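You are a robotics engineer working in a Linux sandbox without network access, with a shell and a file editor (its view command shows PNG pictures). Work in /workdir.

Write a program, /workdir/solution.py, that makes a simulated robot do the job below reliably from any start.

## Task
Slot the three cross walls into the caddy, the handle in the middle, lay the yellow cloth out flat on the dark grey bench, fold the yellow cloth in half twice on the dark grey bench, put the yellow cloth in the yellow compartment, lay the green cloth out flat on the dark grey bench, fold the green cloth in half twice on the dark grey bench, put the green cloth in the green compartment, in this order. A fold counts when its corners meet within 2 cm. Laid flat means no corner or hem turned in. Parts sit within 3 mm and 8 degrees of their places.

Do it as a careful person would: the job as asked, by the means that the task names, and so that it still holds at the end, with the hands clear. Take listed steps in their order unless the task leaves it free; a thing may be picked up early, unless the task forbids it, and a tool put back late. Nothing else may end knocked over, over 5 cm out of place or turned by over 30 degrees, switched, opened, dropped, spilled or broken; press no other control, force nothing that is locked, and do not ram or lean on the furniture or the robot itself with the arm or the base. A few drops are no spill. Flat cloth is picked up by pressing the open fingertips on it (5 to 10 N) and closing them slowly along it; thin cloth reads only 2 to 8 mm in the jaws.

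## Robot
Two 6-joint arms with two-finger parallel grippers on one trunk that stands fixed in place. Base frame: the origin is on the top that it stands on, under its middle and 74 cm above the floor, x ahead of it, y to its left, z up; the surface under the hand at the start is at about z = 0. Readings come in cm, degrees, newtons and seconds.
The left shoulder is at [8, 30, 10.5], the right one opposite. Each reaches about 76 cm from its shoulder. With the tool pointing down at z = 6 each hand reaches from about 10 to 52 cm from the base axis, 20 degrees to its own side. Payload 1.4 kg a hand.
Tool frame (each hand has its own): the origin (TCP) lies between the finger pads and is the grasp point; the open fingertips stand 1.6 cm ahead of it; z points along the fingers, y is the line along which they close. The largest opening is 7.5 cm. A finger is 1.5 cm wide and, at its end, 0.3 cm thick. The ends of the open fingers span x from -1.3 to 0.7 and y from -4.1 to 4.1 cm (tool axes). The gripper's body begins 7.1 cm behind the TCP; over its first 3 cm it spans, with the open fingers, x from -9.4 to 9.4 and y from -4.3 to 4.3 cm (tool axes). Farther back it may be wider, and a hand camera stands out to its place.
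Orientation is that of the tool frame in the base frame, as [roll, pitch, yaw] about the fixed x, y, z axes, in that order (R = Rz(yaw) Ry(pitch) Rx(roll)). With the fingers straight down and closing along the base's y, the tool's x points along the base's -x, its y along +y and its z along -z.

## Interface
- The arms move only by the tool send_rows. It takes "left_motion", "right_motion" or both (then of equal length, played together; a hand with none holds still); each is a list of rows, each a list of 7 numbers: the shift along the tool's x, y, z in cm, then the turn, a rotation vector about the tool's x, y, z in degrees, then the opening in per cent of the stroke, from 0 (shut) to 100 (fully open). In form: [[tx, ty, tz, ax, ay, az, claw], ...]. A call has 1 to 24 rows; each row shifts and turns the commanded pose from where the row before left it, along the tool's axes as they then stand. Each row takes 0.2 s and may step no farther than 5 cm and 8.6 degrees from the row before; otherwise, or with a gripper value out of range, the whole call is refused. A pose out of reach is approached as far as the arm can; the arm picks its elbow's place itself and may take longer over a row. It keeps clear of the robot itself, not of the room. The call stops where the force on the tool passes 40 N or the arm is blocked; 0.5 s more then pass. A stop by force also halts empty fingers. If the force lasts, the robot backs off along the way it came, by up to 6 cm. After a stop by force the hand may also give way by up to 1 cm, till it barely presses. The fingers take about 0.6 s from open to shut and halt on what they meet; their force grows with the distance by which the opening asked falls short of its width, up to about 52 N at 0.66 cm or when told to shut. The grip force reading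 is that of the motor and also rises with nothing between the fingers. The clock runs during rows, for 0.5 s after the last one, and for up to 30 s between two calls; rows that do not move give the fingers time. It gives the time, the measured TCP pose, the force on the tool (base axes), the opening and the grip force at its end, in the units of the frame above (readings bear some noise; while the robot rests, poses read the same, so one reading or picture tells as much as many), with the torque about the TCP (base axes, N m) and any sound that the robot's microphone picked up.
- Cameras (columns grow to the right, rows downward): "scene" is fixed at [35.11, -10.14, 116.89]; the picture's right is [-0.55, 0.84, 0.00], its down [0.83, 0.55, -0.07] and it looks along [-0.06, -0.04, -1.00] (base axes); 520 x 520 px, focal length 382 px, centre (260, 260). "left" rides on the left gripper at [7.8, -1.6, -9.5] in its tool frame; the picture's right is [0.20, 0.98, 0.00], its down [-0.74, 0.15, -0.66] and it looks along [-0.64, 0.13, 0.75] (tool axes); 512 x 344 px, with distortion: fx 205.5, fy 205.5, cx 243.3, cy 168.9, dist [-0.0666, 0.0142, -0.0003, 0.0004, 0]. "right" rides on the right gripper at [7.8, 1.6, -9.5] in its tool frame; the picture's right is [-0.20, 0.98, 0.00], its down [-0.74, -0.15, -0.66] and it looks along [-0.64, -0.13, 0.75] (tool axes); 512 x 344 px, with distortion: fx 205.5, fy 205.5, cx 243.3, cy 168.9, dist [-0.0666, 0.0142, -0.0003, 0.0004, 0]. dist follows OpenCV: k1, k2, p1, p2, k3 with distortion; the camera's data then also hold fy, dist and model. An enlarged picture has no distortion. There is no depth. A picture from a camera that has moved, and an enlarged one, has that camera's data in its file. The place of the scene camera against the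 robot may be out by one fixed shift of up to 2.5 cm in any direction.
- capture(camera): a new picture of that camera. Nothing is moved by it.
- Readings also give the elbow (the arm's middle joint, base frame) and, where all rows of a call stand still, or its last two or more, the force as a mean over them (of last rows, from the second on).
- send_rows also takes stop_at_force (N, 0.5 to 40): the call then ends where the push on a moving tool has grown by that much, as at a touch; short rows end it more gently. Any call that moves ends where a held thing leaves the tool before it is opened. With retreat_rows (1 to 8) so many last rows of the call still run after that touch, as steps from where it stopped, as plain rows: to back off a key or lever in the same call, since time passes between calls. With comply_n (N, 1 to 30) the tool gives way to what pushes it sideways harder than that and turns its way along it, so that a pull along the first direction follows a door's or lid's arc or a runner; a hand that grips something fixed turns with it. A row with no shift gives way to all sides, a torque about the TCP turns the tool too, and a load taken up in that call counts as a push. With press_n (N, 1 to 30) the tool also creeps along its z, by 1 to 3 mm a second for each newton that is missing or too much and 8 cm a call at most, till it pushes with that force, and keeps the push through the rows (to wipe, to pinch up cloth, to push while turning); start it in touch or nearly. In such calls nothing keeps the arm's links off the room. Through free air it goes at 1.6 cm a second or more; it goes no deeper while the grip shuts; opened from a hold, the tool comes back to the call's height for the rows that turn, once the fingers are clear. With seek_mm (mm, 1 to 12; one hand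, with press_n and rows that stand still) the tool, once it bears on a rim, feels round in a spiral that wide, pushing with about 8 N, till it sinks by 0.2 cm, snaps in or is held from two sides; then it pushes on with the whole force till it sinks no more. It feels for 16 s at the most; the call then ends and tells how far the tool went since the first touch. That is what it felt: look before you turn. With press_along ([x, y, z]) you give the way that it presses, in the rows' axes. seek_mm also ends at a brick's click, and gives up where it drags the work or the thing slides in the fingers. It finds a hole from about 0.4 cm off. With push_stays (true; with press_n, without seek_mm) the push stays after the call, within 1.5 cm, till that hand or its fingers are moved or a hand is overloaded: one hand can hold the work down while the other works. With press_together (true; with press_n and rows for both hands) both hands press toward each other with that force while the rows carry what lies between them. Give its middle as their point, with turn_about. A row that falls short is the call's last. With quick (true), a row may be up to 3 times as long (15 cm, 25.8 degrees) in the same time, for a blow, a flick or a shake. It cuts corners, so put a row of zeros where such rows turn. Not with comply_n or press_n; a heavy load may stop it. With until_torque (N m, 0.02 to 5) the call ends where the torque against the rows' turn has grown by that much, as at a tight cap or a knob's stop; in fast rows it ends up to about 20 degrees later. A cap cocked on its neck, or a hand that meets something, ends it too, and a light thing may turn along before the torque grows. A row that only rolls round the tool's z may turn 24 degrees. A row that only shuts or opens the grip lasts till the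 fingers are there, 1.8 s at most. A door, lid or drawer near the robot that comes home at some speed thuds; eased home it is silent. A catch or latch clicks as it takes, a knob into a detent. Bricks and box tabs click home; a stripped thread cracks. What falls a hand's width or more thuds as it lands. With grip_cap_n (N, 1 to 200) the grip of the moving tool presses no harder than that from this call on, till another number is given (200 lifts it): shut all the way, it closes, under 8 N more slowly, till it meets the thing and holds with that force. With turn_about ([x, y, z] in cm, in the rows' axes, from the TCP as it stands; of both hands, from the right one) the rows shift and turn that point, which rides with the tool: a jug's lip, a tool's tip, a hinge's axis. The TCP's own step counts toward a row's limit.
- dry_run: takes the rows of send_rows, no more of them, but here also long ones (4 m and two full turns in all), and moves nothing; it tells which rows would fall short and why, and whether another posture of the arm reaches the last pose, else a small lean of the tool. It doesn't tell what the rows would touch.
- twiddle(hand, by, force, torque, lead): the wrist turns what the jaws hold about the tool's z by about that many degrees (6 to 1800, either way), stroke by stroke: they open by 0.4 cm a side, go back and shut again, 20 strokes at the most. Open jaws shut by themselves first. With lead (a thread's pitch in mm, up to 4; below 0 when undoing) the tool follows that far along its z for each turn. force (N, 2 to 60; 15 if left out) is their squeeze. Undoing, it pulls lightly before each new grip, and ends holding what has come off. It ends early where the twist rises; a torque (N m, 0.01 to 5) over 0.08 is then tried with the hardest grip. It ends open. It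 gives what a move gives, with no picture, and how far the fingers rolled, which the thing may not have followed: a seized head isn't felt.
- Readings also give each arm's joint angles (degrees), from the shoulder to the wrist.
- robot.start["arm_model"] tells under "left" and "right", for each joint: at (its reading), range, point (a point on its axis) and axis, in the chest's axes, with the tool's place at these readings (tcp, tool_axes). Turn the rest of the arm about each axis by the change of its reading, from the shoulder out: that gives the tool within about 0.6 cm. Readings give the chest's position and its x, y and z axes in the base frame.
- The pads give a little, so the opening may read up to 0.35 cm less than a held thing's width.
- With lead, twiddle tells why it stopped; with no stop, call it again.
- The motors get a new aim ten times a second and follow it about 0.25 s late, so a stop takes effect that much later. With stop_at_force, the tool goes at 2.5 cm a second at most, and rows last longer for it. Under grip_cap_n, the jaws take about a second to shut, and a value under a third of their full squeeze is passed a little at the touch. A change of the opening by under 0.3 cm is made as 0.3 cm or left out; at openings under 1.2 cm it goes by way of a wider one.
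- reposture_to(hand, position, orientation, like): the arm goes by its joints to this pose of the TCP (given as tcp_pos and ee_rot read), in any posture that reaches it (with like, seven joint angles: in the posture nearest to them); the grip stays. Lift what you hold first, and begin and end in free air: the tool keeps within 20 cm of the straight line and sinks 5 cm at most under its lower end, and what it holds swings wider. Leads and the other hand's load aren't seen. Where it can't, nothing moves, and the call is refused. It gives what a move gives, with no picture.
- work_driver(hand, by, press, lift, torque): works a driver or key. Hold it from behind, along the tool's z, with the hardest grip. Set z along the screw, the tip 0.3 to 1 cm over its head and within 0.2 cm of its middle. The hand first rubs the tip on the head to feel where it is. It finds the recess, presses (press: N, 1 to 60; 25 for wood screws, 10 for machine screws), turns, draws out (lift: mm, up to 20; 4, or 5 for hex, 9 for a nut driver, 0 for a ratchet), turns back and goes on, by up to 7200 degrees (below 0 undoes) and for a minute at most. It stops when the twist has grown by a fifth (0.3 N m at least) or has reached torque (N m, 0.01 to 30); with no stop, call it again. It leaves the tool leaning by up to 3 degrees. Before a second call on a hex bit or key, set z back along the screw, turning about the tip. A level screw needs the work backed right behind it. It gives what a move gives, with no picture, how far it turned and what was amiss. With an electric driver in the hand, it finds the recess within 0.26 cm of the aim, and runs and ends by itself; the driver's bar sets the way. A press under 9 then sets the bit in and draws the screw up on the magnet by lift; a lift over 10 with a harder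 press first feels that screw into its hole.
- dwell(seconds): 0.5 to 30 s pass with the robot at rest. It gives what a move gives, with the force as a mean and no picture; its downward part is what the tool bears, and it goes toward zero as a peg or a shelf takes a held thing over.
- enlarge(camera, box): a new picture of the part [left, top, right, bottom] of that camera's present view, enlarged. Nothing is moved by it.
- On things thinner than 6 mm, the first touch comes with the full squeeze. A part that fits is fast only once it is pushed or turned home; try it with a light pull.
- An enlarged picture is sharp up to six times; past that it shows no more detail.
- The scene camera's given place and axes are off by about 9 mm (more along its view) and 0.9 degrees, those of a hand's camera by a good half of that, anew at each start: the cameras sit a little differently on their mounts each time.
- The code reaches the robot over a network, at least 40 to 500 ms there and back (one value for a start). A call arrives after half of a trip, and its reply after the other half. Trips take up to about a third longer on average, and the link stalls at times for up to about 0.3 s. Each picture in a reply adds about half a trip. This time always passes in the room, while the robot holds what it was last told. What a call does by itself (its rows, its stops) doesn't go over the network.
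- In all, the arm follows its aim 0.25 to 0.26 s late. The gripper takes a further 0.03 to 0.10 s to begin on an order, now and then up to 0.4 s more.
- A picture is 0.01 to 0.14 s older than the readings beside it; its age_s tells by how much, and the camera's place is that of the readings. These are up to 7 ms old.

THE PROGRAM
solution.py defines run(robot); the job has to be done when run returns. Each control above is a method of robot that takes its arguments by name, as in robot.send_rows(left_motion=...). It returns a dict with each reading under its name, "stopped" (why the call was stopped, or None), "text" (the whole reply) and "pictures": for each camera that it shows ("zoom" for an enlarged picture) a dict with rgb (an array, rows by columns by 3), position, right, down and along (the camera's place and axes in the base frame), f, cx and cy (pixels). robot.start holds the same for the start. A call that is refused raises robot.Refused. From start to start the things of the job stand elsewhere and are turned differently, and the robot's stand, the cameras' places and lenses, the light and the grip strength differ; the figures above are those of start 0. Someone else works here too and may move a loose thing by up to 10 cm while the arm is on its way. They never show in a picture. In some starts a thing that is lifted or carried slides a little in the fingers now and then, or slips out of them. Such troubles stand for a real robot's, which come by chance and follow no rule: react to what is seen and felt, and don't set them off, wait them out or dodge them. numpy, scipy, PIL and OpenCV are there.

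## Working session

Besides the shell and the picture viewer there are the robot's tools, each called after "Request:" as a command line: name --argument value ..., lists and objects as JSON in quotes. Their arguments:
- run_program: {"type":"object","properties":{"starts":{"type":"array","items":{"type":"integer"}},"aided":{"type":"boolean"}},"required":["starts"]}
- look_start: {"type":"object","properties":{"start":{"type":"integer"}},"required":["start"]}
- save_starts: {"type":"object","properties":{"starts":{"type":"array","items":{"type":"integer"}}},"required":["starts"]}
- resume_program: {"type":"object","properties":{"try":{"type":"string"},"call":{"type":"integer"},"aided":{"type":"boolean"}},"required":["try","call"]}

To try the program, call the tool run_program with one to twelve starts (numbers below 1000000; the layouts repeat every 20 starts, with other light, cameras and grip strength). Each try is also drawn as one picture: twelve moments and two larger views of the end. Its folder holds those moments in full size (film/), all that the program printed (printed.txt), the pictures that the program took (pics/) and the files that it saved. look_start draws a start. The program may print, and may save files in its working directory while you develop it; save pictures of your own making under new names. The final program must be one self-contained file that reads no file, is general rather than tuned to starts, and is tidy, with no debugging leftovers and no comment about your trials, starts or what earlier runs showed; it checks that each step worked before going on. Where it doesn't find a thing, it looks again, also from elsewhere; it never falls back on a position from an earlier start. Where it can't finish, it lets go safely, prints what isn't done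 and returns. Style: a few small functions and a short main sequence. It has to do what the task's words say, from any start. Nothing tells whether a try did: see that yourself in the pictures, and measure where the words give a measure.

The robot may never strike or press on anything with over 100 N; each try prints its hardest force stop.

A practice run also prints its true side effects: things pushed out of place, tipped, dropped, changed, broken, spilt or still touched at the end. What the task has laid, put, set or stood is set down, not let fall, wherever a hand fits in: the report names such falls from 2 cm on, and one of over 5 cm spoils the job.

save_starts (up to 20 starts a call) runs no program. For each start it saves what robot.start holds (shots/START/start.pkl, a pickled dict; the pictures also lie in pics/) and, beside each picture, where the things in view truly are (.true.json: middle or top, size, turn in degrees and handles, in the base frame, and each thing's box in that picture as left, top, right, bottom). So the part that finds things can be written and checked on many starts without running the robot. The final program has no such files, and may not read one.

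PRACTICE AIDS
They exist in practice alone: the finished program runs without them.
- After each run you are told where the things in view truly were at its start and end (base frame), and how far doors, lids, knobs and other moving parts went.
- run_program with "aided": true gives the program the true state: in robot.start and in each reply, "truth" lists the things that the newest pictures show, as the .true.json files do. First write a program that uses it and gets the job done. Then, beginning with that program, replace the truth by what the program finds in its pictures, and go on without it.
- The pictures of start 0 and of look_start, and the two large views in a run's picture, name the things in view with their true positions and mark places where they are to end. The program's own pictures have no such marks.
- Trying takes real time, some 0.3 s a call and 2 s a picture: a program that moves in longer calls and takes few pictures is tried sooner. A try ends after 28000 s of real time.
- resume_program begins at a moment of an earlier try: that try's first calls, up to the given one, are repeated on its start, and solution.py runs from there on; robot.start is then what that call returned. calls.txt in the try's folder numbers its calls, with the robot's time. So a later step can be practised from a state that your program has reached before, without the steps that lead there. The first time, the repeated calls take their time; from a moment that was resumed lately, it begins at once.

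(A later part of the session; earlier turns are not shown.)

View /workdir/v/m.png

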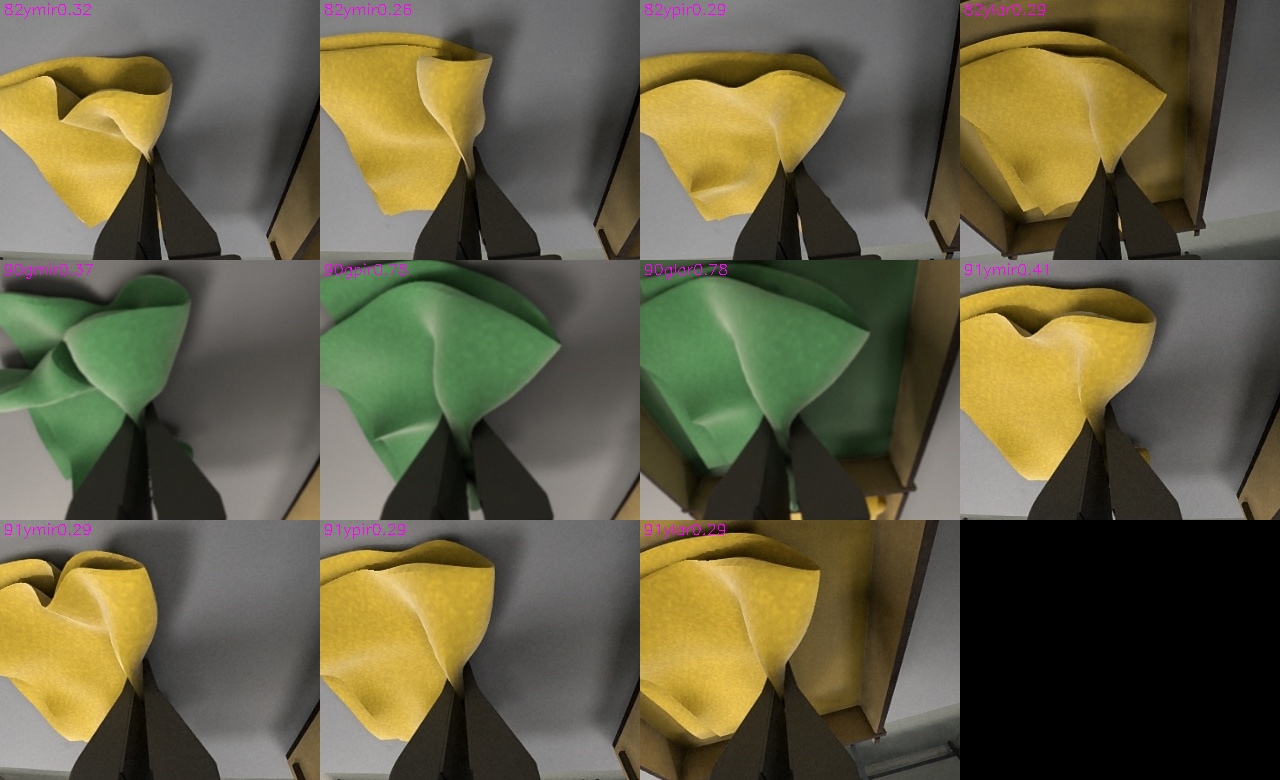

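```bash
cd /workdir; wc -l src/*; cat src/a_head.py src/b_arm.py src/c_view.py
```

```text
   98 src/a_head.py
  216 src/b_arm.py
   99 src/c_view.py
  231 src/d_fit.py
   67 src/e_calibrate.py
  105 src/f_cell.py
  248 src/g_walls.py
  452 src/h_cloth.py
  110 src/z_dev.py
 1626 total
"""Slot the cross walls into the caddy, then fold both cloths twice and put each in its compartment.

Lengths are in cm and angles in degrees, in the robot's base frame.
"""
import contextlib
import copy
import itertools

import cv2
import numpy as np
from scipy import ndimage, optimize
from scipy.spatial.transform import Rotation

X, Y, UP = np.eye(3)


class Trouble(Exception):
    """A step that cannot be done or did not work."""


class Stopped(Trouble):
    """A move that the robot cut short."""


class Lost(Trouble):
    """A thing that is not where it was thought to be."""


class Slipped(Stopped):
    """A held thing left the fingers."""


def unit(v):
    return np.asarray(v, float) / max(np.linalg.norm(v), 1e-9)


def heading(deg):
    return np.array([np.cos(np.radians(deg)), np.sin(np.radians(deg)), 0.])


def bearing(v):
    return np.degrees(np.arctan2(v[1], v[0]))


def wrap(deg, period=360):
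    return (deg + period / 2) % period - period / 2


def at(p, z=0.):
    return np.array([p[0], p[1], z], float)


def dist(p, q):
    return float(np.hypot(p[0] - q[0], p[1] - q[1]))


def turn(vector):
    return Rotation.from_rotvec(vector, degrees=True).as_matrix()


def turn_of(matrix):
    return Rotation.from_matrix(matrix).as_rotvec(degrees=True)


def tool(yaw, lean=0.):
    """Tool axes with the fingers leaning by `lean` toward `yaw`, the camera behind them."""
    c, s = np.cos(np.radians(lean)), np.sin(np.radians(lean))
    ahead = heading(yaw)
    return np.column_stack([-c * ahead - s * UP, np.cross(UP, ahead), s * ahead - c * UP])


ORIGIN = np.zeros(3), np.eye(3)


def carried(pose, start, end):
    """Where a pose (point, axes) gets to when it rides along from pose `start` to pose `end`."""
    twist = end[1] @ start[1].T
    return end[0] + twist @ (pose[0] - start[0]), twist @ pose[1]


def raised(pose, by):
    return pose[0] + by * UP, pose[1]


class Placed:
    """Something with an `origin` and `axes`."""

    @property
    def pose(self):
        return self.origin, self.axes

    def placed(self, origin, axes):
        other = copy.copy(self)
        other.origin, other.axes = np.array(origin, float), axes
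        return other

    def carried(self, start, end):
        return self.placed(*carried(self.pose, start, end))


# ---------------------------------------------------------------- arms

LINKS = np.array([26.4, 25.22, 7.4])
SHOULDER, HAND, HAND_OFFSET, TIP, STROKE, ELBOW_BEND = 2., 16.63, 4.4, 1.6, 7.5, 13.77
JOINT_LOW = np.array([-145, -88, ELBOW_BEND, -88, -88, -118])
JOINT_HIGH = np.array([145, 118, 175, 88, 88, 118])
GIVE = np.array([.41, .41, .41, 3.3, 3.3, 3.3])  # degrees that a joint yields to 1 N cm per degree
SAG = np.array([[0, 0, 0], [.13, .08, .03], [0, .06, .02], [0, 0, .25], [0, 0, 0], [0, 0, 0]])


def link_angles(q):
    return np.radians([q[1], q[1] + q[2] - ELBOW_BEND, q[1] + q[2] + q[3]])


def forward(base, q):
    """The fingertip point and tool axes at these joint angles."""
    angles = link_angles(q)
    wrist = base + (SHOULDER + LINKS @ np.sin(angles)) * heading(q[0]) + LINKS @ np.cos(angles) * UP
    axes = turn(q[0] * UP) @ Rotation.from_euler('YXZ', [q[1] + q[2] + q[3], -q[4], q[5]], degrees=True).as_matrix()
    return wrist + axes @ [HAND_OFFSET, 0, HAND + TIP], axes


def inverse(base, tip, axes):
    """The joint angles for a pose; a point too far away gives a straight elbow."""
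    upper, fore, link = LINKS
    z, wrist = axes[:, 2], tip - axes @ [HAND_OFFSET, 0, HAND + TIP] - base
    out = unit(at(wrist))
    pitch = np.arctan2(z @ out, z[2]) % (2 * np.pi)
    a, b = wrist @ out - SHOULDER - link * np.sin(pitch), wrist[2] - link * np.cos(pitch)
    elbow = np.arccos(np.clip((a * a + b * b - upper ** 2 - fore ** 2) / (2 * upper * fore), -1, 1))
    shoulder = np.arctan2(a, b) - np.arctan2(fore * np.sin(elbow), upper + fore * np.cos(elbow))
    x = np.cos(pitch) * out - np.sin(pitch) * UP
    q = np.degrees([np.arctan2(out[1], out[0]), shoulder, elbow, pitch - shoulder - elbow,
                    np.arcsin(z[1] * out[0] - z[0] * out[1]), np.arctan2(-axes[:, 1] @ x, axes[:, 0] @ x)])
    return q + [0, 0, ELBOW_BEND, -ELBOW_BEND, 0, 0]


def trailing(q, side):
    """How far each joint stays behind its command: by its load, and by its friction in the way it turns."""
    reach = LINKS @ np.sin(link_angles(q))
    return (np.array([.12 * side, -.13 - .006 * reach, -.04, 0, .007 * q[4], .14 * side]),
            np.array([.33, .1 + .029 * reach, .92, .95, .95, .82]))


class Arm:
    """One arm. A pose is (fingertip point, tool axes) as it truly is, once `error` has been measured."""

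    def __init__(self, robot, name):
        self.robot, self.name, self.reply = robot, name, robot.start
        self.side = 1 if name == 'left' else -1
        self.base = np.array([6., 30. * self.side, 10.5])
        self.error = np.zeros(15)  # joint offsets, shift of the base, shift and turn of the camera
        self.opening, self.push = self.width, 0.  # push: the force with which it is to bear down
        self.eye = View(robot.start['pictures'][name]).carried(self.reading, ORIGIN)
        self.anchor()

    def read(self, what):
        return np.array(self.reply[f'{self.name}_{what}'])

    @property
    def width(self):
        return float(self.read('gripper_width'))

    @property
    def reading(self):
        axes = Rotation.from_euler('xyz', self.read('ee_rot'), degrees=True).as_matrix()
        return self.read('tcp_pos') + TIP * axes[:, 2], axes

    @property
    def pose(self):
        return self.true(self.reading)

    def true(self, reading):
        q = inverse(self.base, *reading)
        return forward(self.base + self.error[6:9], q + self.error[:6] + SAG @ np.sin(link_angles(q)))

    def joints(self, tip, axes):
        """What the joints read at a true pose."""
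        q = inverse(self.base + self.error[6:9], tip, axes)
        return q - self.error[:6] - SAG @ np.sin(link_angles(q))

    def margin(self, tip, axes):
        """Degrees left to the nearest joint limit."""
        q = self.joints(tip, axes)
        return min((q - JOINT_LOW).min(), (JOINT_HIGH - q).min(), q[2] - ELBOW_BEND - 10)

    def anchor(self):
        """Make the commanded pose a known one: the present pose."""
        tip, axes = self.command = self.reading
        self.aim, self.lead, self.push = self.pose, np.zeros(6), 0.
        try:
            self.reply = self.robot.reposture_to(
                hand=self.name, position=(tip - TIP * axes[:, 2]).tolist(),
                orientation=Rotation.from_matrix(axes).as_euler('xyz', degrees=True).tolist())
        except self.robot.Refused:
            pass

    def attitude(self, tip, axes):
        """The tool's lean outward, lean sideways and roll, as seen from the arm's base."""
        local = turn([0, -180, 0]) @ turn(-bearing(tip - self.base) * UP) @ axes
        return Rotation.from_matrix(local).as_euler('YXZ', degrees=True) * [-1, 1, 1]

    def reaching(self, tip, attitude):
        """The pose with this attitude, leant farther out and rolled back where the joints need it."""
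        out, side, roll = attitude
        while out < 80:
            axes = turn(bearing(tip - self.base) * UP) @ Rotation.from_euler(
                'YXZ', [180 - out, side, roll], degrees=True).as_matrix()
            q = self.joints(tip, axes)
            if abs(q[5]) > JOINT_HIGH[5] - 2 and abs(roll) > 1:
                roll -= np.sign(roll)
            elif q[3] > JOINT_HIGH[3] - 2 or q[2] < ELBOW_BEND + 12:
                out += .5
            elif self.margin(tip, axes) > 1.9:
                return tip, axes
            else:
                break
        raise Trouble(f'the {self.name} hand cannot reach {tip.round(1)}')

    def between(self, start, end, count):
        """Poses and openings along the straight line between two stops."""
        a, b = self.attitude(*start[:2]), self.attitude(*end[:2])
        return [(*self.reaching(start[0] + t * (end[0] - start[0]), a + t * (b - a)), start[2] + t * (end[2] - start[2]))
                for t in np.arange(1, count + 1) / count]

    def row(self, q):
        """The row that takes the commanded pose to these joint readings."""
        (p, a), (r, b) = self.command, forward(self.base, np.clip(q, JOINT_LOW + .5, JOINT_HIGH - .5))
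        self.command = r, b
        shift = a.T @ (r - TIP * b[:, 2] - p + TIP * a[:, 2])
        return [*shift.round(5).tolist(), *turn_of(a.T @ b).round(5).tolist(), float(np.clip(100 * self.opening / STROKE, 0, 100))]

    def rows(self, poses):
        """Rows through the poses; each joint is led by its dead band in the way it turns."""
        rows, last = [], self.joints(*self.aim)
        for tip, axes, self.opening in poses:
            q = self.joints(tip, axes)
            load, band = trailing(q, self.side)
            self.lead = self.lead + np.clip(np.clip(self.lead + 8 * (q - last), -band, band) - self.lead, -1, 1)
            rise = np.array([forward(self.base, q + step)[0][2] - forward(self.base, q - step)[0][2] for step in np.eye(6) / 2])
            rows.append(self.row(q + load + self.lead - self.push * GIVE * rise))
            last, self.aim = q, (tip, axes)
        return rows

    def move(self, *stops, **how):
        drive({self: stops}, **how)

    def route(self, tip, axes, height, opening=None):
        """Stops that lead up to `height`, round the arm's base and down to the pose."""
        start = self.aim[0]
        ends = np.array([[dist(p, self.base), bearing(p - self.base), *self.attitude(p, a)]
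                         for p, a in (self.aim, (tip, axes))])
        stops = [(at(start, max(start[2], height)),)]
        for t in np.linspace(0, 1, max(4, int(np.ptp(ends[:, 1]) / 20)))[1:]:
            radius, angle, *attitude = ends[0] + t * (ends[1] - ends[0])
            z = max(height, start[2] + t * (tip[2] - start[2]))
            stops.append((*self.reaching(at(self.base + radius * heading(angle), z), attitude), opening))
        return stops + [(tip, axes)]


def send(rows, **options):
    """Play rows for one arm or both; a stop leaves the commanded pose unknown, so it is set anew."""
    arms = list(rows)
    for i in range(0, len(rows[arms[0]]), 24):
        reply = arms[0].robot.send_rows(**{a.name + '_motion': rows[a][i:i + 24] for a in arms}, **options)
        for arm in arms:
            arm.reply = reply
        if reply['stopped'] or 'out of reach' in reply['text']:
            arrived = not reply['stopped'] and all(len(rows[a]) <= i + 24 and np.linalg.norm(a.pose[0] - a.aim[0]) < 1.5 for a in arms)
            for arm in arms:
                arm.opening = rows[arm][-1 if arrived else i][6] * STROKE / 100
                arm.anchor()
            if arrived:
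                return
            why = str(reply['stopped'] or 'a pose was out of reach')
            raise (Slipped if 'left the tool' in why else Stopped)(why)


def drive(plans, step=3.4, spin=6., grip=2.5, **options):
    """Move arms together through stops (tip, axes, opening); None keeps what was before."""
    paths = {arm: [(*arm.aim, arm.opening)] for arm in plans}
    for stops in itertools.zip_longest(*plans.values(), fillvalue=()):
        ends = {arm: tuple(old if new is None else new for old, new in zip(paths[arm][-1], (*stop, None, None, None)))
                for arm, stop in zip(plans, stops)}
        count = 1
        while True:
            legs = {arm: arm.between(paths[arm][-1], ends[arm], count) for arm in plans}
            need = max(max(np.linalg.norm(b[0] - a[0]) / step, np.linalg.norm(turn_of(a[1].T @ b[1])) / spin,
                           abs(b[2] - a[2]) / grip)
                       for arm in plans for a, b in zip(paths[arm][-1:] + legs[arm], legs[arm]))
            if need <= 1.001 or count > 150:
                break
            count = int(np.ceil(count * need - .001))
        for arm in plans:
            paths[arm] += legs[arm]
    send({arm: arm.rows(paths[arm][1:]) for arm in plans}, **options)


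def settle(*arms, within=.15, tries=3):
    """Work the arms, in free air, up to the poses they were aimed at."""
    for _ in range(tries):
        rows = {}
        for arm in arms:
            off, twist = arm.aim[0] - arm.pose[0], turn_of(arm.aim[1] @ arm.pose[1].T)
            if np.linalg.norm(off) < within and np.linalg.norm(twist) < 4 * within:
                continue
            goal, now, start = arm.joints(*arm.aim), arm.joints(*arm.pose), inverse(arm.base, *arm.command)
            load, band = trailing(goal, arm.side)
            lag, way = start - now - load, np.sign(goal - now)
            arm.lead = np.where(abs(goal - now) > .12, way * np.clip(way * lag, band, 2.2 * band), .5 * lag)
            rows[arm] = [arm.row(start + t * (goal + load + arm.lead - start)) for t in (.5, 1, 1)]
        if not rows:
            return
        send(rows)


# ---------------------------------------------------------------- cameras


class View(Placed):
    """A picture and its camera."""

    def __init__(self, picture):
        self.rgb = np.ascontiguousarray(picture['rgb'], np.uint8)
        self.origin = np.array(picture['position'], float)
        self.axes = Rotation.from_matrix(np.column_stack([picture[k] for k in ('right', 'down', 'along')])).as_matrix()
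        self.focal = np.array([picture['f'], picture.get('fy', picture['f'])], float)
        self.centre = np.array([picture['cx'], picture['cy']], float) - .5
        self.lens = np.array(picture.get('dist', np.zeros(5)), float)
        self.size = np.array(self.rgb.shape[1::-1])

    def bend(self, q):
        """Lens distortion of normalised picture points."""
        k1, k2, p1, p2, k3 = self.lens
        x, y = q[..., 0], q[..., 1]
        r = np.minimum(x * x + y * y, 4)
        return np.stack([x * k + 2 * p1 * x * y + p2 * (r + 2 * x * x), y * k + p1 * (r + 2 * y * y) + 2 * p2 * x * y], -1)

    def pixels(self, points):
        local = (np.asarray(points) - self.origin) @ self.axes
        return self.centre + self.focal * self.bend(local[..., :2] / np.maximum(local[..., 2:], 1e-3))

    def rays(self, pixels):
        goal = q = (np.asarray(pixels) - self.centre) / self.focal
        for _ in range(12):
            q = q + goal - self.bend(q)
        return np.concatenate([q, np.ones_like(q[..., :1])], -1) @ self.axes.T

    def ground(self, pixels, z=0.):
        rays = self.rays(pixels)
        return self.origin + rays * (z - self.origin[2]) / rays[..., 2:]

    def holds(self, pixels, border=1):
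        return ((pixels >= border) & (pixels <= self.size - 1 - border)).all(-1)

    def sample(self, points, image=None):
        """The colours (or the values of `image`) seen at a two-dimensional array of points."""
        pixels = np.clip(self.pixels(points), -9, 9999).astype(np.float32)
        return cv2.remap(self.rgb if image is None else image, pixels[..., 0], pixels[..., 1], cv2.INTER_LINEAR)


def true_eye(arm):
    """The hand's camera as it truly sits on the tool."""
    return arm.eye.carried(ORIGIN, (arm.error[9:12], turn(arm.error[12:])))


def reading_of(arm, view):
    """What the arm read when its camera took this picture."""
    return carried(ORIGIN, arm.eye.pose, view.pose)


def mounted(arm, view):
    """A hand camera's picture, with the camera where it truly was."""
    return view.placed(*true_eye(arm).carried(ORIGIN, arm.true(reading_of(arm, view))).pose)


def capture(robot, camera):
    return View(robot.capture(camera=camera)['pictures'][camera])


def enlarge(robot, camera, view, points):
    """A new picture of the part of `view` that holds the points."""
    pixels = view.pixels(points).reshape(-1, 2)
    half = np.clip((np.ptp(pixels, axis=0) / view.size).max() / 2, 1 / 12, 1 / 2) * view.size
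    middle = np.clip((pixels.min(0) + pixels.max(0)) / 2, half, view.size - half)
    box = [int(round(v)) for v in (*(middle - half), *(middle + half))]
    return View(robot.enlarge(camera=camera, box=box)['pictures']['zoom'])


def look(arm, points=None):
    """A new picture from the hand, enlarged round the points."""
    if points is None:
        return mounted(arm, capture(arm.robot, arm.name))
    eye = true_eye(arm).carried(ORIGIN, arm.pose)
    return enlarge(arm.robot, arm.name, eye, points).carried(arm.eye.carried(ORIGIN, arm.reading).pose, eye.pose)


def viewpoint(arm, points, merit, leans=(10, 25, 40), clear=0.):
    """A pose on the arm's own side from which its camera shows the points, along a line of sight of high `merit`."""
    middle, found = points.mean(0), []
    for radius, angle, height in itertools.product(range(20, 51, 5), range(-110, 111, 10), (11, 18)):
        tip = at(arm.base + radius * heading(angle), height)
        if tip[1] * arm.side < 11 or dist(tip, (0, 0)) < 22 or min(dist(tip, p) for p in points) < clear:
            continue
        for lean, skew in itertools.product(leans, (-50, -25, 0, 25, 50)):
            pose = tip, tool(bearing(middle - tip) + skew, lean)
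            view = arm.eye.carried(ORIGIN, pose)
            pixels, way = view.pixels(points), middle - view.origin
            shown = view.holds(pixels, 10) & (pixels[:, 1] < np.clip(abs(pixels[:, 0] - view.centre[0]) + 90, 125, 230))
            if dist(view.origin, arm.base) > 13:
                found.append((shown.mean() + merit(unit(way)) - np.linalg.norm(way) / 100, len(found), pose))
    return next(pose for _, _, pose in sorted(found, reverse=True) if arm.margin(*pose) > 6)
```

```bash
cd /workdir; cat src/h_cloth.py
```

```text
# ---------------------------------------------------------------- seeing the cloths

SIDE, CELL = 28.2, .2
DIAGONALS = np.array([[1, 1, 0], [-1, 1, 0], [-1, -1, 0], [1, -1, 0.]])


class Patch(Placed):
    """A cloth's outline, with the rectangle round it, whose x lies within 45 degrees of `toward`."""

    def __init__(self, grid, mask, toward):
        points = self.points = grid[mask] * [1, 1, 0]
        self.area, self.depths = len(points) * CELL ** 2, CELL * ndimage.distance_transform_edt(mask)[mask]
        middle, _, angle = cv2.minAreaRect(np.float32(points[:, :2]))
        self.angle = toward + wrap(angle - toward, 90)
        self.origin, self.axes = at(middle), turn(self.angle * UP)
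        local = (points - self.origin) @ self.axes
        self.size = np.ptp(local, axis=0)[:2] + CELL
        reach = local @ DIAGONALS.T
        self.corners = np.array([points[r > r.max() - CELL].mean(0) for r in reach.T]) + CELL / 2 * DIAGONALS @ self.axes.T

    @property
    def sides(self):
        return np.linalg.norm(self.corners - np.roll(self.corners, 1, 0), axis=1)

    def filled(self, tip, radius):
        """The share of a disc round this point that the cloth covers: a quarter at a corner."""
        return (np.linalg.norm(self.points - tip, axis=1) < radius).sum() * CELL ** 2 / (np.pi * radius ** 2)

    def lies_flat(self, slack=1.):
        return self.area > (SIDE - .8 * slack) ** 2 and self.sides.min() > SIDE - slack

    def neighbours(self):
        """The two neighbouring tips that look most like corners of the cloth, the left one first as seen from its middle."""
        hull, found = cv2.approxPolyDP(cv2.convexHull(np.float32(self.points[:, :2])), .8, True)[:, 0], []
        for left, right in itertools.permutations(map(at, hull), 2):
            outward, span = unit(np.cross(left - right, UP)), dist(left, right)
            beyond = ((self.points - left) @ outward > 0).mean()
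            blunt = sum(max(self.filled(tip, 5) - .26, 0) for tip in (left, right))
            found.append((blunt + beyond - .2 * outward[0] * self.area / SIDE ** 2 - min(span, SIDE) / 200
                          + max(13 - span, span - 30, 0), len(found), left, right))
        return min(found)[2:]


def cloth_patch(cell, view, colour, toward, least=40):
    """The largest patch of this colour on the bench, or None."""
    grid = ground_grid((-25, -102), (62, 2), CELL, .15)
    mask = view.sample(grid, tints(view)[colour]) > .5
    for body in (cell.caddy, cell.rest):
        mask &= ~within((grid - body.origin) @ body.axes, *(body.high.max(0)[:2] + 1.2)).astype(bool)
    labels, _ = ndimage.label(ndimage.binary_opening(mask, iterations=2))
    sizes = np.bincount(labels.ravel(), minlength=2)[1:]
    if sizes.max() * CELL ** 2 < least:
        return None
    return Patch(grid, ndimage.binary_fill_holes(labels == 1 + sizes.argmax()), toward)


def see_cloth(cell, colour, expected, toward=0.):
    """The cloth from above, with the arms out of the way of the place where it is expected."""
    for _ in range(4):
        aside = expected[1] < -42
        cell.stand_aside(*((35, -5, 36) if aside else ()))
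        view = cell.overhead(None if aside else expected + 24 * DIAGONALS)
        patch = cloth_patch(cell, view, colour, toward) or cloth_patch(cell, cell.overhead(), colour, toward)
        if patch is None:
            expected = at([30, -85 - expected[1]])
        elif (patch.origin[1] < -42) == aside and (aside or dist(patch.origin, expected) < 9):
            note(f'  see {colour} at {patch.origin[:2]} {patch.angle:.1f} size {patch.size} area {patch.area:.0f} sides {patch.sides} fill {A(*[patch.filled(c, 2.5) for c in patch.corners])} {true_cloth(cell, colour, patch)}')  # dev
            keep_patch(view, patch)  # dev
            return patch
        else:
            expected = patch.origin
    raise Trouble(f'the {colour} cloth was not found')


def sight_hem(cell, view, colour, corner, outward, inward, inset, doubt=2.5):
    """The point of the hem at `inset` from this corner, as a hand's picture shows it; as expected where it is hidden."""
    expected = corner + inset * inward
    grid = ground_grid(np.minimum(corner, expected) - doubt - 1, np.maximum(corner, expected) + doubt + 1, .1, .2)
    labels, _ = ndimage.label(ndimage.binary_opening(view.sample(grid, tints(view)[colour]) > .5))
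    points = grid[labels == 1 + np.argmax(np.bincount(labels.ravel(), minlength=2)[1:])] * [1, 1, 0]
    if len(points) < 100:
        raise Lost(f'the {colour} cloth is not where it was')
    reach = points @ unit(outward - inward)
    tip = points[reach > reach.max() - .15].mean(0)
    band = points[abs((points - tip) @ inward - inset) < .5]
    found = tip + inset * inward + max((band - tip) @ outward, default=9) * outward
    ring = np.array([p + .5 * heading(a) for p in (tip, found) for a in range(0, 360, 45)])
    hidden = any((body.cast(view.origin, ring - view.origin)[0] < 1).any() for body in (cell.caddy, *cell.screens()))
    im = view.rgb.copy(); [cv2.circle(im, tuple(int(x) for x in view.pixels(p + .2 * UP)), 3, (255, 0, 255), 1) for p in (tip, found)]; keep_image(im, 's')  # dev
    note(f'   hem {(found - expected)[:2]} hidden {hidden} held {view.holds(view.pixels(ring)).all()}')  # dev
    if hidden or not view.holds(view.pixels(ring)).all():
        return expected
    return found if dist(tip, corner) < doubt and dist(found, expected) < doubt + inset else expected


# ---------------------------------------------------------------- handling the cloths

PRESS, HELD = 8., .1


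def bear(arms, force):
    """Let the hands, which touch the bench, bear straight down with this force."""
    rows = {arm: [] for arm in arms}
    for arm in arms:
        for arm.push in np.linspace(arm.push, force, 5)[1:]:
            rows[arm] += arm.rows([(*arm.aim, arm.opening)])
    send(rows)


def press(spots, force=PRESS):
    """Bring open fingertips down on the bench at a pose for each arm, till both fingers of each hand bear."""
    drive({arm: [raised(pose, 1.5)] for arm, pose in spots.items()}, step=2)
    settle(*spots, within=.15, tries=2)
    drive({arm: [pose] for arm, pose in spots.items()}, step=.5)
    for arm in spots: log(arm, 'touch')  # dev
    bear(spots, force)
    rolls, last = dict.fromkeys(spots, 1.2), dict.fromkeys(spots, 0.)
    for _ in range(6):
        plans = {}
        for arm in spots:
            (tip, axes), axis = arm.aim, unit(np.cross(UP, arm.aim[1][:, 1]))
            moment, lack = arm.read('moment') @ axis, force - arm.read('wrist_force')[2]
            log(arm, f'level {moment:.2f} push {arm.push:.1f}')  # dev
            roll = np.sign(moment) * (abs(moment) > .016 * arm.opening and rolls[arm] > .4)
            rolls[arm] /= 2 if roll * last[arm] < 0 else 1
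            if roll or lack > 2.5:
                arm.push = min(arm.push + np.clip(lack / 3, 0, 1.5), force + 5)
                plans[arm], last[arm] = [(tip - .03 * UP, turn(roll * rolls[arm] * axis) @ axes)], roll or last[arm]
        if not plans:
            break
        drive(plans)


def pinch(spots, way, opening, force=PRESS, least=HELD, stack=0.):
    """Gather cloth between pressed fingertips. Along `way` one finger sweeps while the other pins; with none, both sweep.
    Cloth that reads thinner than `least` lacks a layer, and is spread out again."""
    press(spots, force)
    aims = {arm: arm.aim for arm in spots}

    def sweep(*widths, speed=.35):
        for _ in range(3):
            try:
                return drive({arm: [(tip + (opening - max(width, 1)) / 2 * way,
                                     turn(np.degrees(stack / max(width, 2) - stack / opening) * np.cross(way, UP)) @ axes, width)
                                    for width in widths] for arm, (tip, axes) in aims.items()}, step=.5, grip=speed)
            except Slipped:
                for arm in spots:
                    arm.opening = min(arm.opening, arm.width)
                bear(spots, force)
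                widths = widths[-1:]

    sweep(*np.linspace(opening, 1.3, 4)[1:])
    sweep(0, speed=STROKE)
    sweep(0)
    for arm in spots: log(arm, 'pinched')  # dev
    held = {arm: (at(arm.pose[0], tip[2]), axes) for arm, (tip, axes) in spots.items()}
    bear(spots, 0)
    if min(arm.width for arm in spots) < least:
        tr('missed', spots)  # dev
        bear(spots, PRESS / 2)
        sweep(opening, speed=.7)
        bear(spots, 0)
        raise Lost('the fingers did not get all the layers')
    return held


def take_hems(cell, colour, corners, way, inset, depth, **how):
    """Pinch up `depth` of the hem from which `way` leads into the cloth. Each arm has a corner and tool axes that face in from it."""
    inward, opening = {arm: unit(np.cross(axes[:, 1], UP)) for arm, (_, axes) in corners.items()}, min(depth + PAR['gap'], STROKE)

    def over(arm, along, height):
        corner, axes = corners[arm]
        return arm.reaching(corner + along * inward[arm] + height * UP, arm.attitude(corner, axes))

    drive({arm: arm.route(*over(arm, inset - 5, 8), 10, opening) for arm in corners})
    drive({arm: [over(arm, inset - 1.3, 5.5)] for arm in corners})
    hems = {arm: sight_hem(cell, look(arm), colour, corner, -way, inward[arm], inset) for arm, (corner, _) in corners.items()}
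    tr('before')  # dev
    held = pinch({arm: (hems[arm] + (depth - opening / 2) * way + (.05 + .6 * axes[:, 2] @ inward[arm]) * UP, axes)
                  for arm, (_, axes) in corners.items()}, way, opening, **how)
    tr('pinched', corners)  # dev
    return held


def haul(plans, **how):
    """Move hands that hold cloth; layers that settle in the fingers stop the robot, which then goes on."""
    for _ in range(4):
        try:
            drive(plans, **how)
            plans = dict.fromkeys(plans, [])
        except Slipped:
            arm, stops = next(iter(plans.items()))
            nearest = int(np.argmin([np.linalg.norm(stop[0] - arm.aim[0]) for stop in stops]))
            plans = {arm: stops[nearest:] for arm, stops in plans.items()}
        if min(arm.width for arm in plans) < HELD:
            break
        if not any(plans.values()):
            return
    raise Slipped('the cloth is not in the fingers')


def along(spots, way, *steps):
    """Stops for each arm from its pose: so far along `way`, so high, and with the fingertips trailing by so many degrees."""
    return {arm: [(tip + ahead * way + height * UP, turn(tilt * np.cross(UP, way)) @ axes, *opening)
                  for ahead, height, tilt, *opening in steps] for arm, (tip, axes) in spots.items()}


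def iron(hems, way):
    """Sweep a finger of each hand out to a pose on the hem, low enough to unroll it, and press it flat."""
    drive(along(hems, way, (-1.5, 1.5, -5), (.2, 1.5, -5)), step=.7)
    drive(along(hems, way, (.8, .6, -5), (.8, .3, -5)), step=.3)
    bear(hems, PRESS)
    send({arm: [arm.row(inverse(arm.base, *arm.command))] * 5 for arm in hems})
    bear(hems, 0)
    drive(along(hems, way, (.8, 4.5, -5)), step=1.5)


def lay_hems(hems, way, depth, tilt=18):
    """Lower the held hems, so that each comes to lie at its pose, let them go and smooth them out."""
    haul(along(hems, way, (-depth - 2, 2.5, tilt), (-depth, 1.5, tilt)), step=1.)
    tr('down', hems)  # dev
    drive(along(hems, way, (1 - depth, 1.8, tilt, 3)), grip=.8)
    iron(hems, way)
    tr('ironed')  # dev


def trail(patch, grip, path):
    """How far a cloth turns that is drawn along `path` by the point `grip`, given from its middle."""
    turned = 0.
    for step in np.diff(path, axis=0):
        turned += np.degrees(np.cross(turn(turned * UP) @ grip, step)[2] / (patch.size @ patch.size / 14 + grip @ grip))
    return turned


def drag(arm, path, by=0.):
    """Draw cloth along the path under shut fingertips, which turn by this angle on the way."""
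    yaw = bearing(path.mean(0) - arm.base)
    poses = [arm.reaching(p, arm.attitude(p, tool(yaw + turned))) for p, turned in zip(path, np.linspace(-by / 2, by / 2, len(path)))]
    arm.move(*arm.route(*raised(poses[0], 2), 9, 0))
    arm.move(poses[0], step=.8)
    bear([arm], 4)
    arm.move(*poses[1:], step=1.8)
    bear([arm], 0)
    arm.move((at(arm.pose[0], 6),), step=2)


def slide(cell, patch, goal):
    """Draw the cloth to the goal, by the point that turns it square on the way."""
    way, found = unit(goal - patch.origin), []
    inner = patch.points[patch.depths > min(3, .7 * patch.depths.max())]
    for grip, quarter in itertools.product(np.unique(inner.round(), axis=0) - patch.origin, (-90, 0, 90)):
        by = quarter - wrap(patch.angle, 90)
        path = np.linspace(patch.origin + grip, goal + turn(by * UP) @ grip, 10)
        if abs(by) < 60 and all(19 < dist(p, cell.right.base) < 58 for p in path):
            found.append((abs(trail(patch, grip, path) - by) + abs(by) / 5 - grip @ way + 20 * max(3 - grip @ way, 0), len(found), path, by))
    if not found:
        raise Trouble('the cloth is out of reach')
    note(f' slide {patch.origin} -> {goal} by {min(found)[3]:.0f} cost {min(found)[0]:.0f} path {min(found)[2][[0, -1], :2].ravel()}')  # dev
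    drag(cell.right, *min(found)[2:])


def tug(cell, patch):
    """Draw the slack out of the cloth's shortest side, by its corner that is farther from the arm."""
    side = patch.sides.argmin()
    other, tip = sorted(patch.corners[[side - 1, side]], key=lambda corner: dist(corner, cell.right.base))
    outward = unit(tip - patch.origin)
    note(f' tug {tip}')  # dev
    drag(cell.right, tip - 4 * outward + np.outer([0, 1.6], unit(tip - other) + outward))


def swivel(cell, patch, goal, by):
    """Turn a cloth by this angle and bring it to the goal, under two pressed fingertips."""
    arm, yaw = cell.right, patch.angle + 90 * (patch.size[0] > 1.4 * patch.size[1])
    yaw += 180 * round((bearing(patch.origin - arm.base) - by / 2 - yaw) / 180)
    arm.move(*arm.route(patch.origin + 3 * UP, tool(yaw), 9, STROKE))
    press({arm: (patch.origin + .1 * UP, tool(yaw))})
    (start, axes), more = arm.aim, by * 1.04
    arm.move((at([(start[0] + goal[0]) / 2, min(start[1], goal[1])], start[2]), turn(.8 * more * UP) @ axes),
             (at(goal, start[2]), turn(more * UP) @ axes), step=1.2, spin=3)
    log(arm, f'swivelled {by:.0f}')  # dev
    bear([arm], 0)
    arm.move((goal + 6 * UP,), step=2)


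def bring(cell, colour, patch, goal, angle):
    """Bring a folded cloth to the goal, with its outline's x at this angle; gives its outline there."""
    for _ in range(4):
        if dist(patch.origin, goal) < 2 and abs(patch.angle - angle) < 8:
            break
        by = np.clip(angle - patch.angle, -110, 110)
        swivel(cell, patch, goal, by)
        patch = see_cloth(cell, colour, goal, patch.angle + by)
    return patch


# ---------------------------------------------------------------- laying flat, folding and putting away


def spread(cell, colour, patch):
    """Take the cloth by two neighbouring corners, draw it taut, lift it till it hangs and lay it down trailing."""
    arms, (left, right) = cell.arms, patch.neighbours()
    angle, place = bearing(np.cross(left - right, UP)), at([cell.right.base[0] + 37, cell.caddy.origin[1] - 29])
    note(f' spread {left} {right} angle {angle:.0f}'); DEV['F'] = (place, 0); keep_patch(DEV['view'], patch, [left, right])  # dev
    if abs(angle) > 15 or dist((left + right) / 2, place) > 5:
        by = np.clip(-angle, -100, 100)
        return swivel(cell, patch, place - turn(-angle * UP) @ ((left + right) / 2 - patch.origin), by)

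    def line(x, span, lean):
        return {arm: (place + [x, arm.side * span / 2, 0], tool(-90 * arm.side, lean + 5 * arm.side)) for arm in arms}

    corners = {arm: (corner, tool(angle - 90 * arm.side, 30 + 5 * arm.side)) for arm, corner in zip(arms, (left, right))}
    held = take_hems(cell, colour, corners, -heading(angle), 2.2, 3.4 if patch.area > .55 * SIDE ** 2 else 5.2)
    haul(along(held, -X, (0, 4, 0)), step=1.4)
    for span in np.arange(min(dist(*[tip for tip, _ in held.values()]), SIDE - 4) - 1, SIDE - 1, 1.5):
        haul(along(line(-2, span, 30), -X, (0, 8, 0)), step=1.4)
        taut = dist(*[arm.pose[0] for arm in arms])
        note(f'   span {span:.1f} taut {taut:.1f} w {[a.width for a in arms]}')  # dev
        if taut < span - 1:
            break
    haul(along(line(0, taut - .6, 30), -X, (-5, 20, 10), (-9, 30, 18)), step=2)
    tr('hung', arms); keep_image(cell.overhead().rgb, 'h')  # dev
    haul(along(line(3, taut - .6, 25), -X, (-3, 25.5, 18), (2, 23, 18), (13, 12, 15)), step=1.5)
    lay_hems(line(-23.5, taut, 10), -X, 3.3, 12)
    drive(along(line(-23.5, taut + 6, 10), -X, (-10, 11, 0)), step=2.5)


def lay_flat(cell, colour):
    """Bring the cloth, flat and square, to where both hands reach it."""
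    goal, expected = at([cell.right.base[0] + 26.5, cell.caddy.origin[1] - 16.5 - SIDE / 2]), at([25, -62])
    tugs = 0
    for _ in range(14):
        patch = see_cloth(cell, colour, expected)
        expected = goal if patch.origin[0] > goal[0] - 6 or patch.origin[1] > -36 else at([goal[0], patch.origin[1] + 4])
        try:
            if dist(patch.origin, goal) > (6 if patch.lies_flat(2) else 11):
                slide(cell, patch, expected)
            elif patch.lies_flat(3) and not patch.lies_flat() and tugs < 2:
                tugs += 1
                tug(cell, patch)
            elif not patch.lies_flat(1.5):
                tugs = 0
                spread(cell, colour, patch)
            elif dist(patch.origin, goal) > 2 or abs(patch.angle) > 7:
                swivel(cell, patch, goal, -patch.angle)
            else:
                return patch
        except (Lost, Stopped) as trouble:
            note('RETRY lay_flat', repr(trouble))  # dev
            cell.let_go()
    raise Trouble(f'the {colour} cloth could not be laid flat')


def fold_once(cell, colour, patch):
    """Pinch up the cloth's middle line at both ends, lift it till the halves hang together, and lay them down."""
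    arms, way, opening = cell.arms, -patch.axes[:, 0], PAR['opening']
    inward = {arm: -arm.side * patch.axes[:, 1] for arm in arms}
    sides = dict(zip(arms, (patch.corners[[0, 1]], patch.corners[[3, 2]])))
    spots = {arm: (sides[arm].mean(0), tool(patch.angle - 90, lean)) for arm, lean in zip(arms, (20, 5))}
    drive({arm: arm.route(*raised(spot, 9), 10, opening) for arm, spot in spots.items()})
    for arm, bias in zip(arms, (0, PAR['bias'])):
        view = look(arm)
        ends = [sight_hem(cell, view, colour, corner, end * way, inward[arm], .3) for corner, end in zip(sides[arm], (-1, 1))]
        spots[arm] = np.mean(ends, 0) + 1.7 * inward[arm] - bias * way + .1 * UP, spots[arm][1]
    DEV['F'] = (patch.origin, patch.angle); tr('before')  # dev
    held = {arm: (tip - .3 * inward[arm], axes) for arm, (tip, axes) in pinch(spots, 0 * way, opening).items()}
    tr('pinched', arms)  # dev
    hang = (SIDE - opening) / 2
    haul(along(held, way, (0, 4, 0), (0, 8, 4), (-3, hang + 1.5, 10), (-4, hang + 3, 12)), step=1.4)
    tr('hung', arms[:1])  # dev
    haul(along(held, way, (-2, hang + .8, 12), (2.5, hang - .8, 16), (6.5, hang - 3, 20), (11.5, 3, 20), (13.5, .8, 20)), step=1.2)
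    drive(along(held, way, (14.3, 1.2, 20, 3)), grip=.8)
    drive(along({arm: (tip - inward[arm], axes) for arm, (tip, axes) in held.items()}, way, (14, 7, 10), (6, 10, 5)), step=2)
    strip = see_cloth(cell, colour, patch.origin + 7 * way)
    tr('done')  # dev
    return strip, strip.area > .485 * patch.area and abs(strip.size - [14.5, 28.7]).max() < 1


def fold_twice(cell, colour, patch):
    """Turn the strip, take its far end by the two corners, carry it over and lay it on the near end."""
    arm, depth, inset = cell.right, PAR['depth'], PAR['inset']
    place = at([arm.base[0] + 26.5, cell.caddy.origin[1] - 21.5])
    for attempt in itertools.count():
        patch = bring(cell, colour, patch, place, -90)
        way, inward, axes = -patch.axes[:, 1], -patch.axes[:, 0], tool(patch.angle + 180, 5)
        DEV['F'] = (patch.origin, patch.angle + 90)  # dev
        try:
            start, _ = take_hems(cell, colour, {arm: (patch.corners[0], axes)}, way, inset, depth, force=PAR['force'], least=.28, stack=PAR['stack'])[arm]
            break
        except Lost:
            note('RETRY twice')  # dev
            if attempt == 3:
                raise
            patch = see_cloth(cell, colour, place, -90)
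    hem = patch.corners[3] + inset * inward
    run = dist(start, hem) - depth - .6
    rise = [(run * (1 - np.cos(np.pi * part)) / 2, .42 * run * np.sin(np.pi * part), 18 * part) for part in (.14, .28, .4, .5)]
    haul(along({arm: (start, axes)}, way, *rise), step=1.4)
    for doubt, steps in ((6, ((-depth - 6.5, 6.5, 18), (-depth - 4, 4, 18))), (2.5, ())):
        with contextlib.suppress(Lost):
            hem = sight_hem(cell, look(arm), colour, hem - inset * inward, way, inward, inset, doubt)
        if steps:
            haul(along({arm: (hem, axes)}, way, *steps), step=1.2)
    lay_hems({arm: (hem, axes)}, way, depth + .1 - PAR['beyond'])
    if inset > 3:
        corner = {arm: (hem + (1.3 - inset) * inward, axes)}
        drive(along(corner, way, (-7, 4.5, 0), (-7, 1.5, 0)), step=1.5)
        iron(corner, way)
    arm.move((hem - 10 * way - 3 * inward + 11 * UP,), step=2.5)
    packet = see_cloth(cell, colour, patch.origin + 7 * way, PAR['toward'])
    tr('done')  # dev
    return packet, is_packet(packet)


def is_packet(patch):
    return 188 < patch.area < 215 and patch.size.max() < 15.8


def draw_in(cell, colour, patch, middle, yaw):
    """Take the folded cloth by its fold, and draw it over the side of the caddy into the compartment round `middle`."""
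    arm, way, depth, side = cell.right, heading(yaw + 90), PAR['depth'], PAR['side']
    DEV['F'] = (patch.origin, patch.angle)  # dev
    held = take_hems(cell, colour, {arm: (patch.corners[0], tool(patch.angle - 90))}, -patch.axes[:, 0],
                     patch.sides[0] / 2 - side, depth, force=PAR['force'], least=PAR['least'], stack=PAR['stack'])
    end, middle = 8 - depth, middle - side * heading(yaw)
    path = along({arm: (middle, tool(yaw))}, way, (-14, 9, 10), (end - 7.5, 9, 10), (end - 3.5, 6, 5), (end, 2.3, 0))
    haul({arm: [raised(held[arm], 2), *path[arm]]}, step=1.2, spin=4)
    DEV['F'] = (middle, yaw + 90); tr('laid', [arm])  # dev
    drive(along({arm: (middle, tool(yaw))}, way, (end + .3, 3, 0, 2.4)), grip=.8)
    arm.move(raised(arm.aim, 9), step=1.5)


def put_in(cell, colour, patch):
    """Turn the cloth's fold toward its compartment and put it in, till none of it is left on the bench."""
    for attempt in range(4):
        PAR['least'] = .66 if attempt < 2 else HELD  # dev
        cell.find_caddy()
        middle, yaw = cell.caddy.point((1 if colour == 'yellow' else -1) * PITCH / 2, 0, 0), wrap(bearing(cell.caddy.axes[:, 0]), 180)
        place = np.maximum(middle - 22.5 * heading(yaw + 90), [cell.right.base[0] + 12.5, -99, 0])
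        patch = bring(cell, colour, patch, place, yaw + 90)
        try:
            draw_in(cell, colour, patch, middle, yaw)
        except (Lost, Stopped) as trouble:
            note('RETRY put_in', repr(trouble))  # dev
            cell.let_go()
        cell.stand_aside()
        keep_image(cell.overhead(cell.caddy.corners()).rgb, 'e'); tr('done')  # dev
        patch = cloth_patch(cell, cell.overhead(place + 26 * DIAGONALS), colour, yaw + 90, 8)
        if patch is None:
            return
    raise Trouble(f'the {colour} cloth did not go into its compartment')
```

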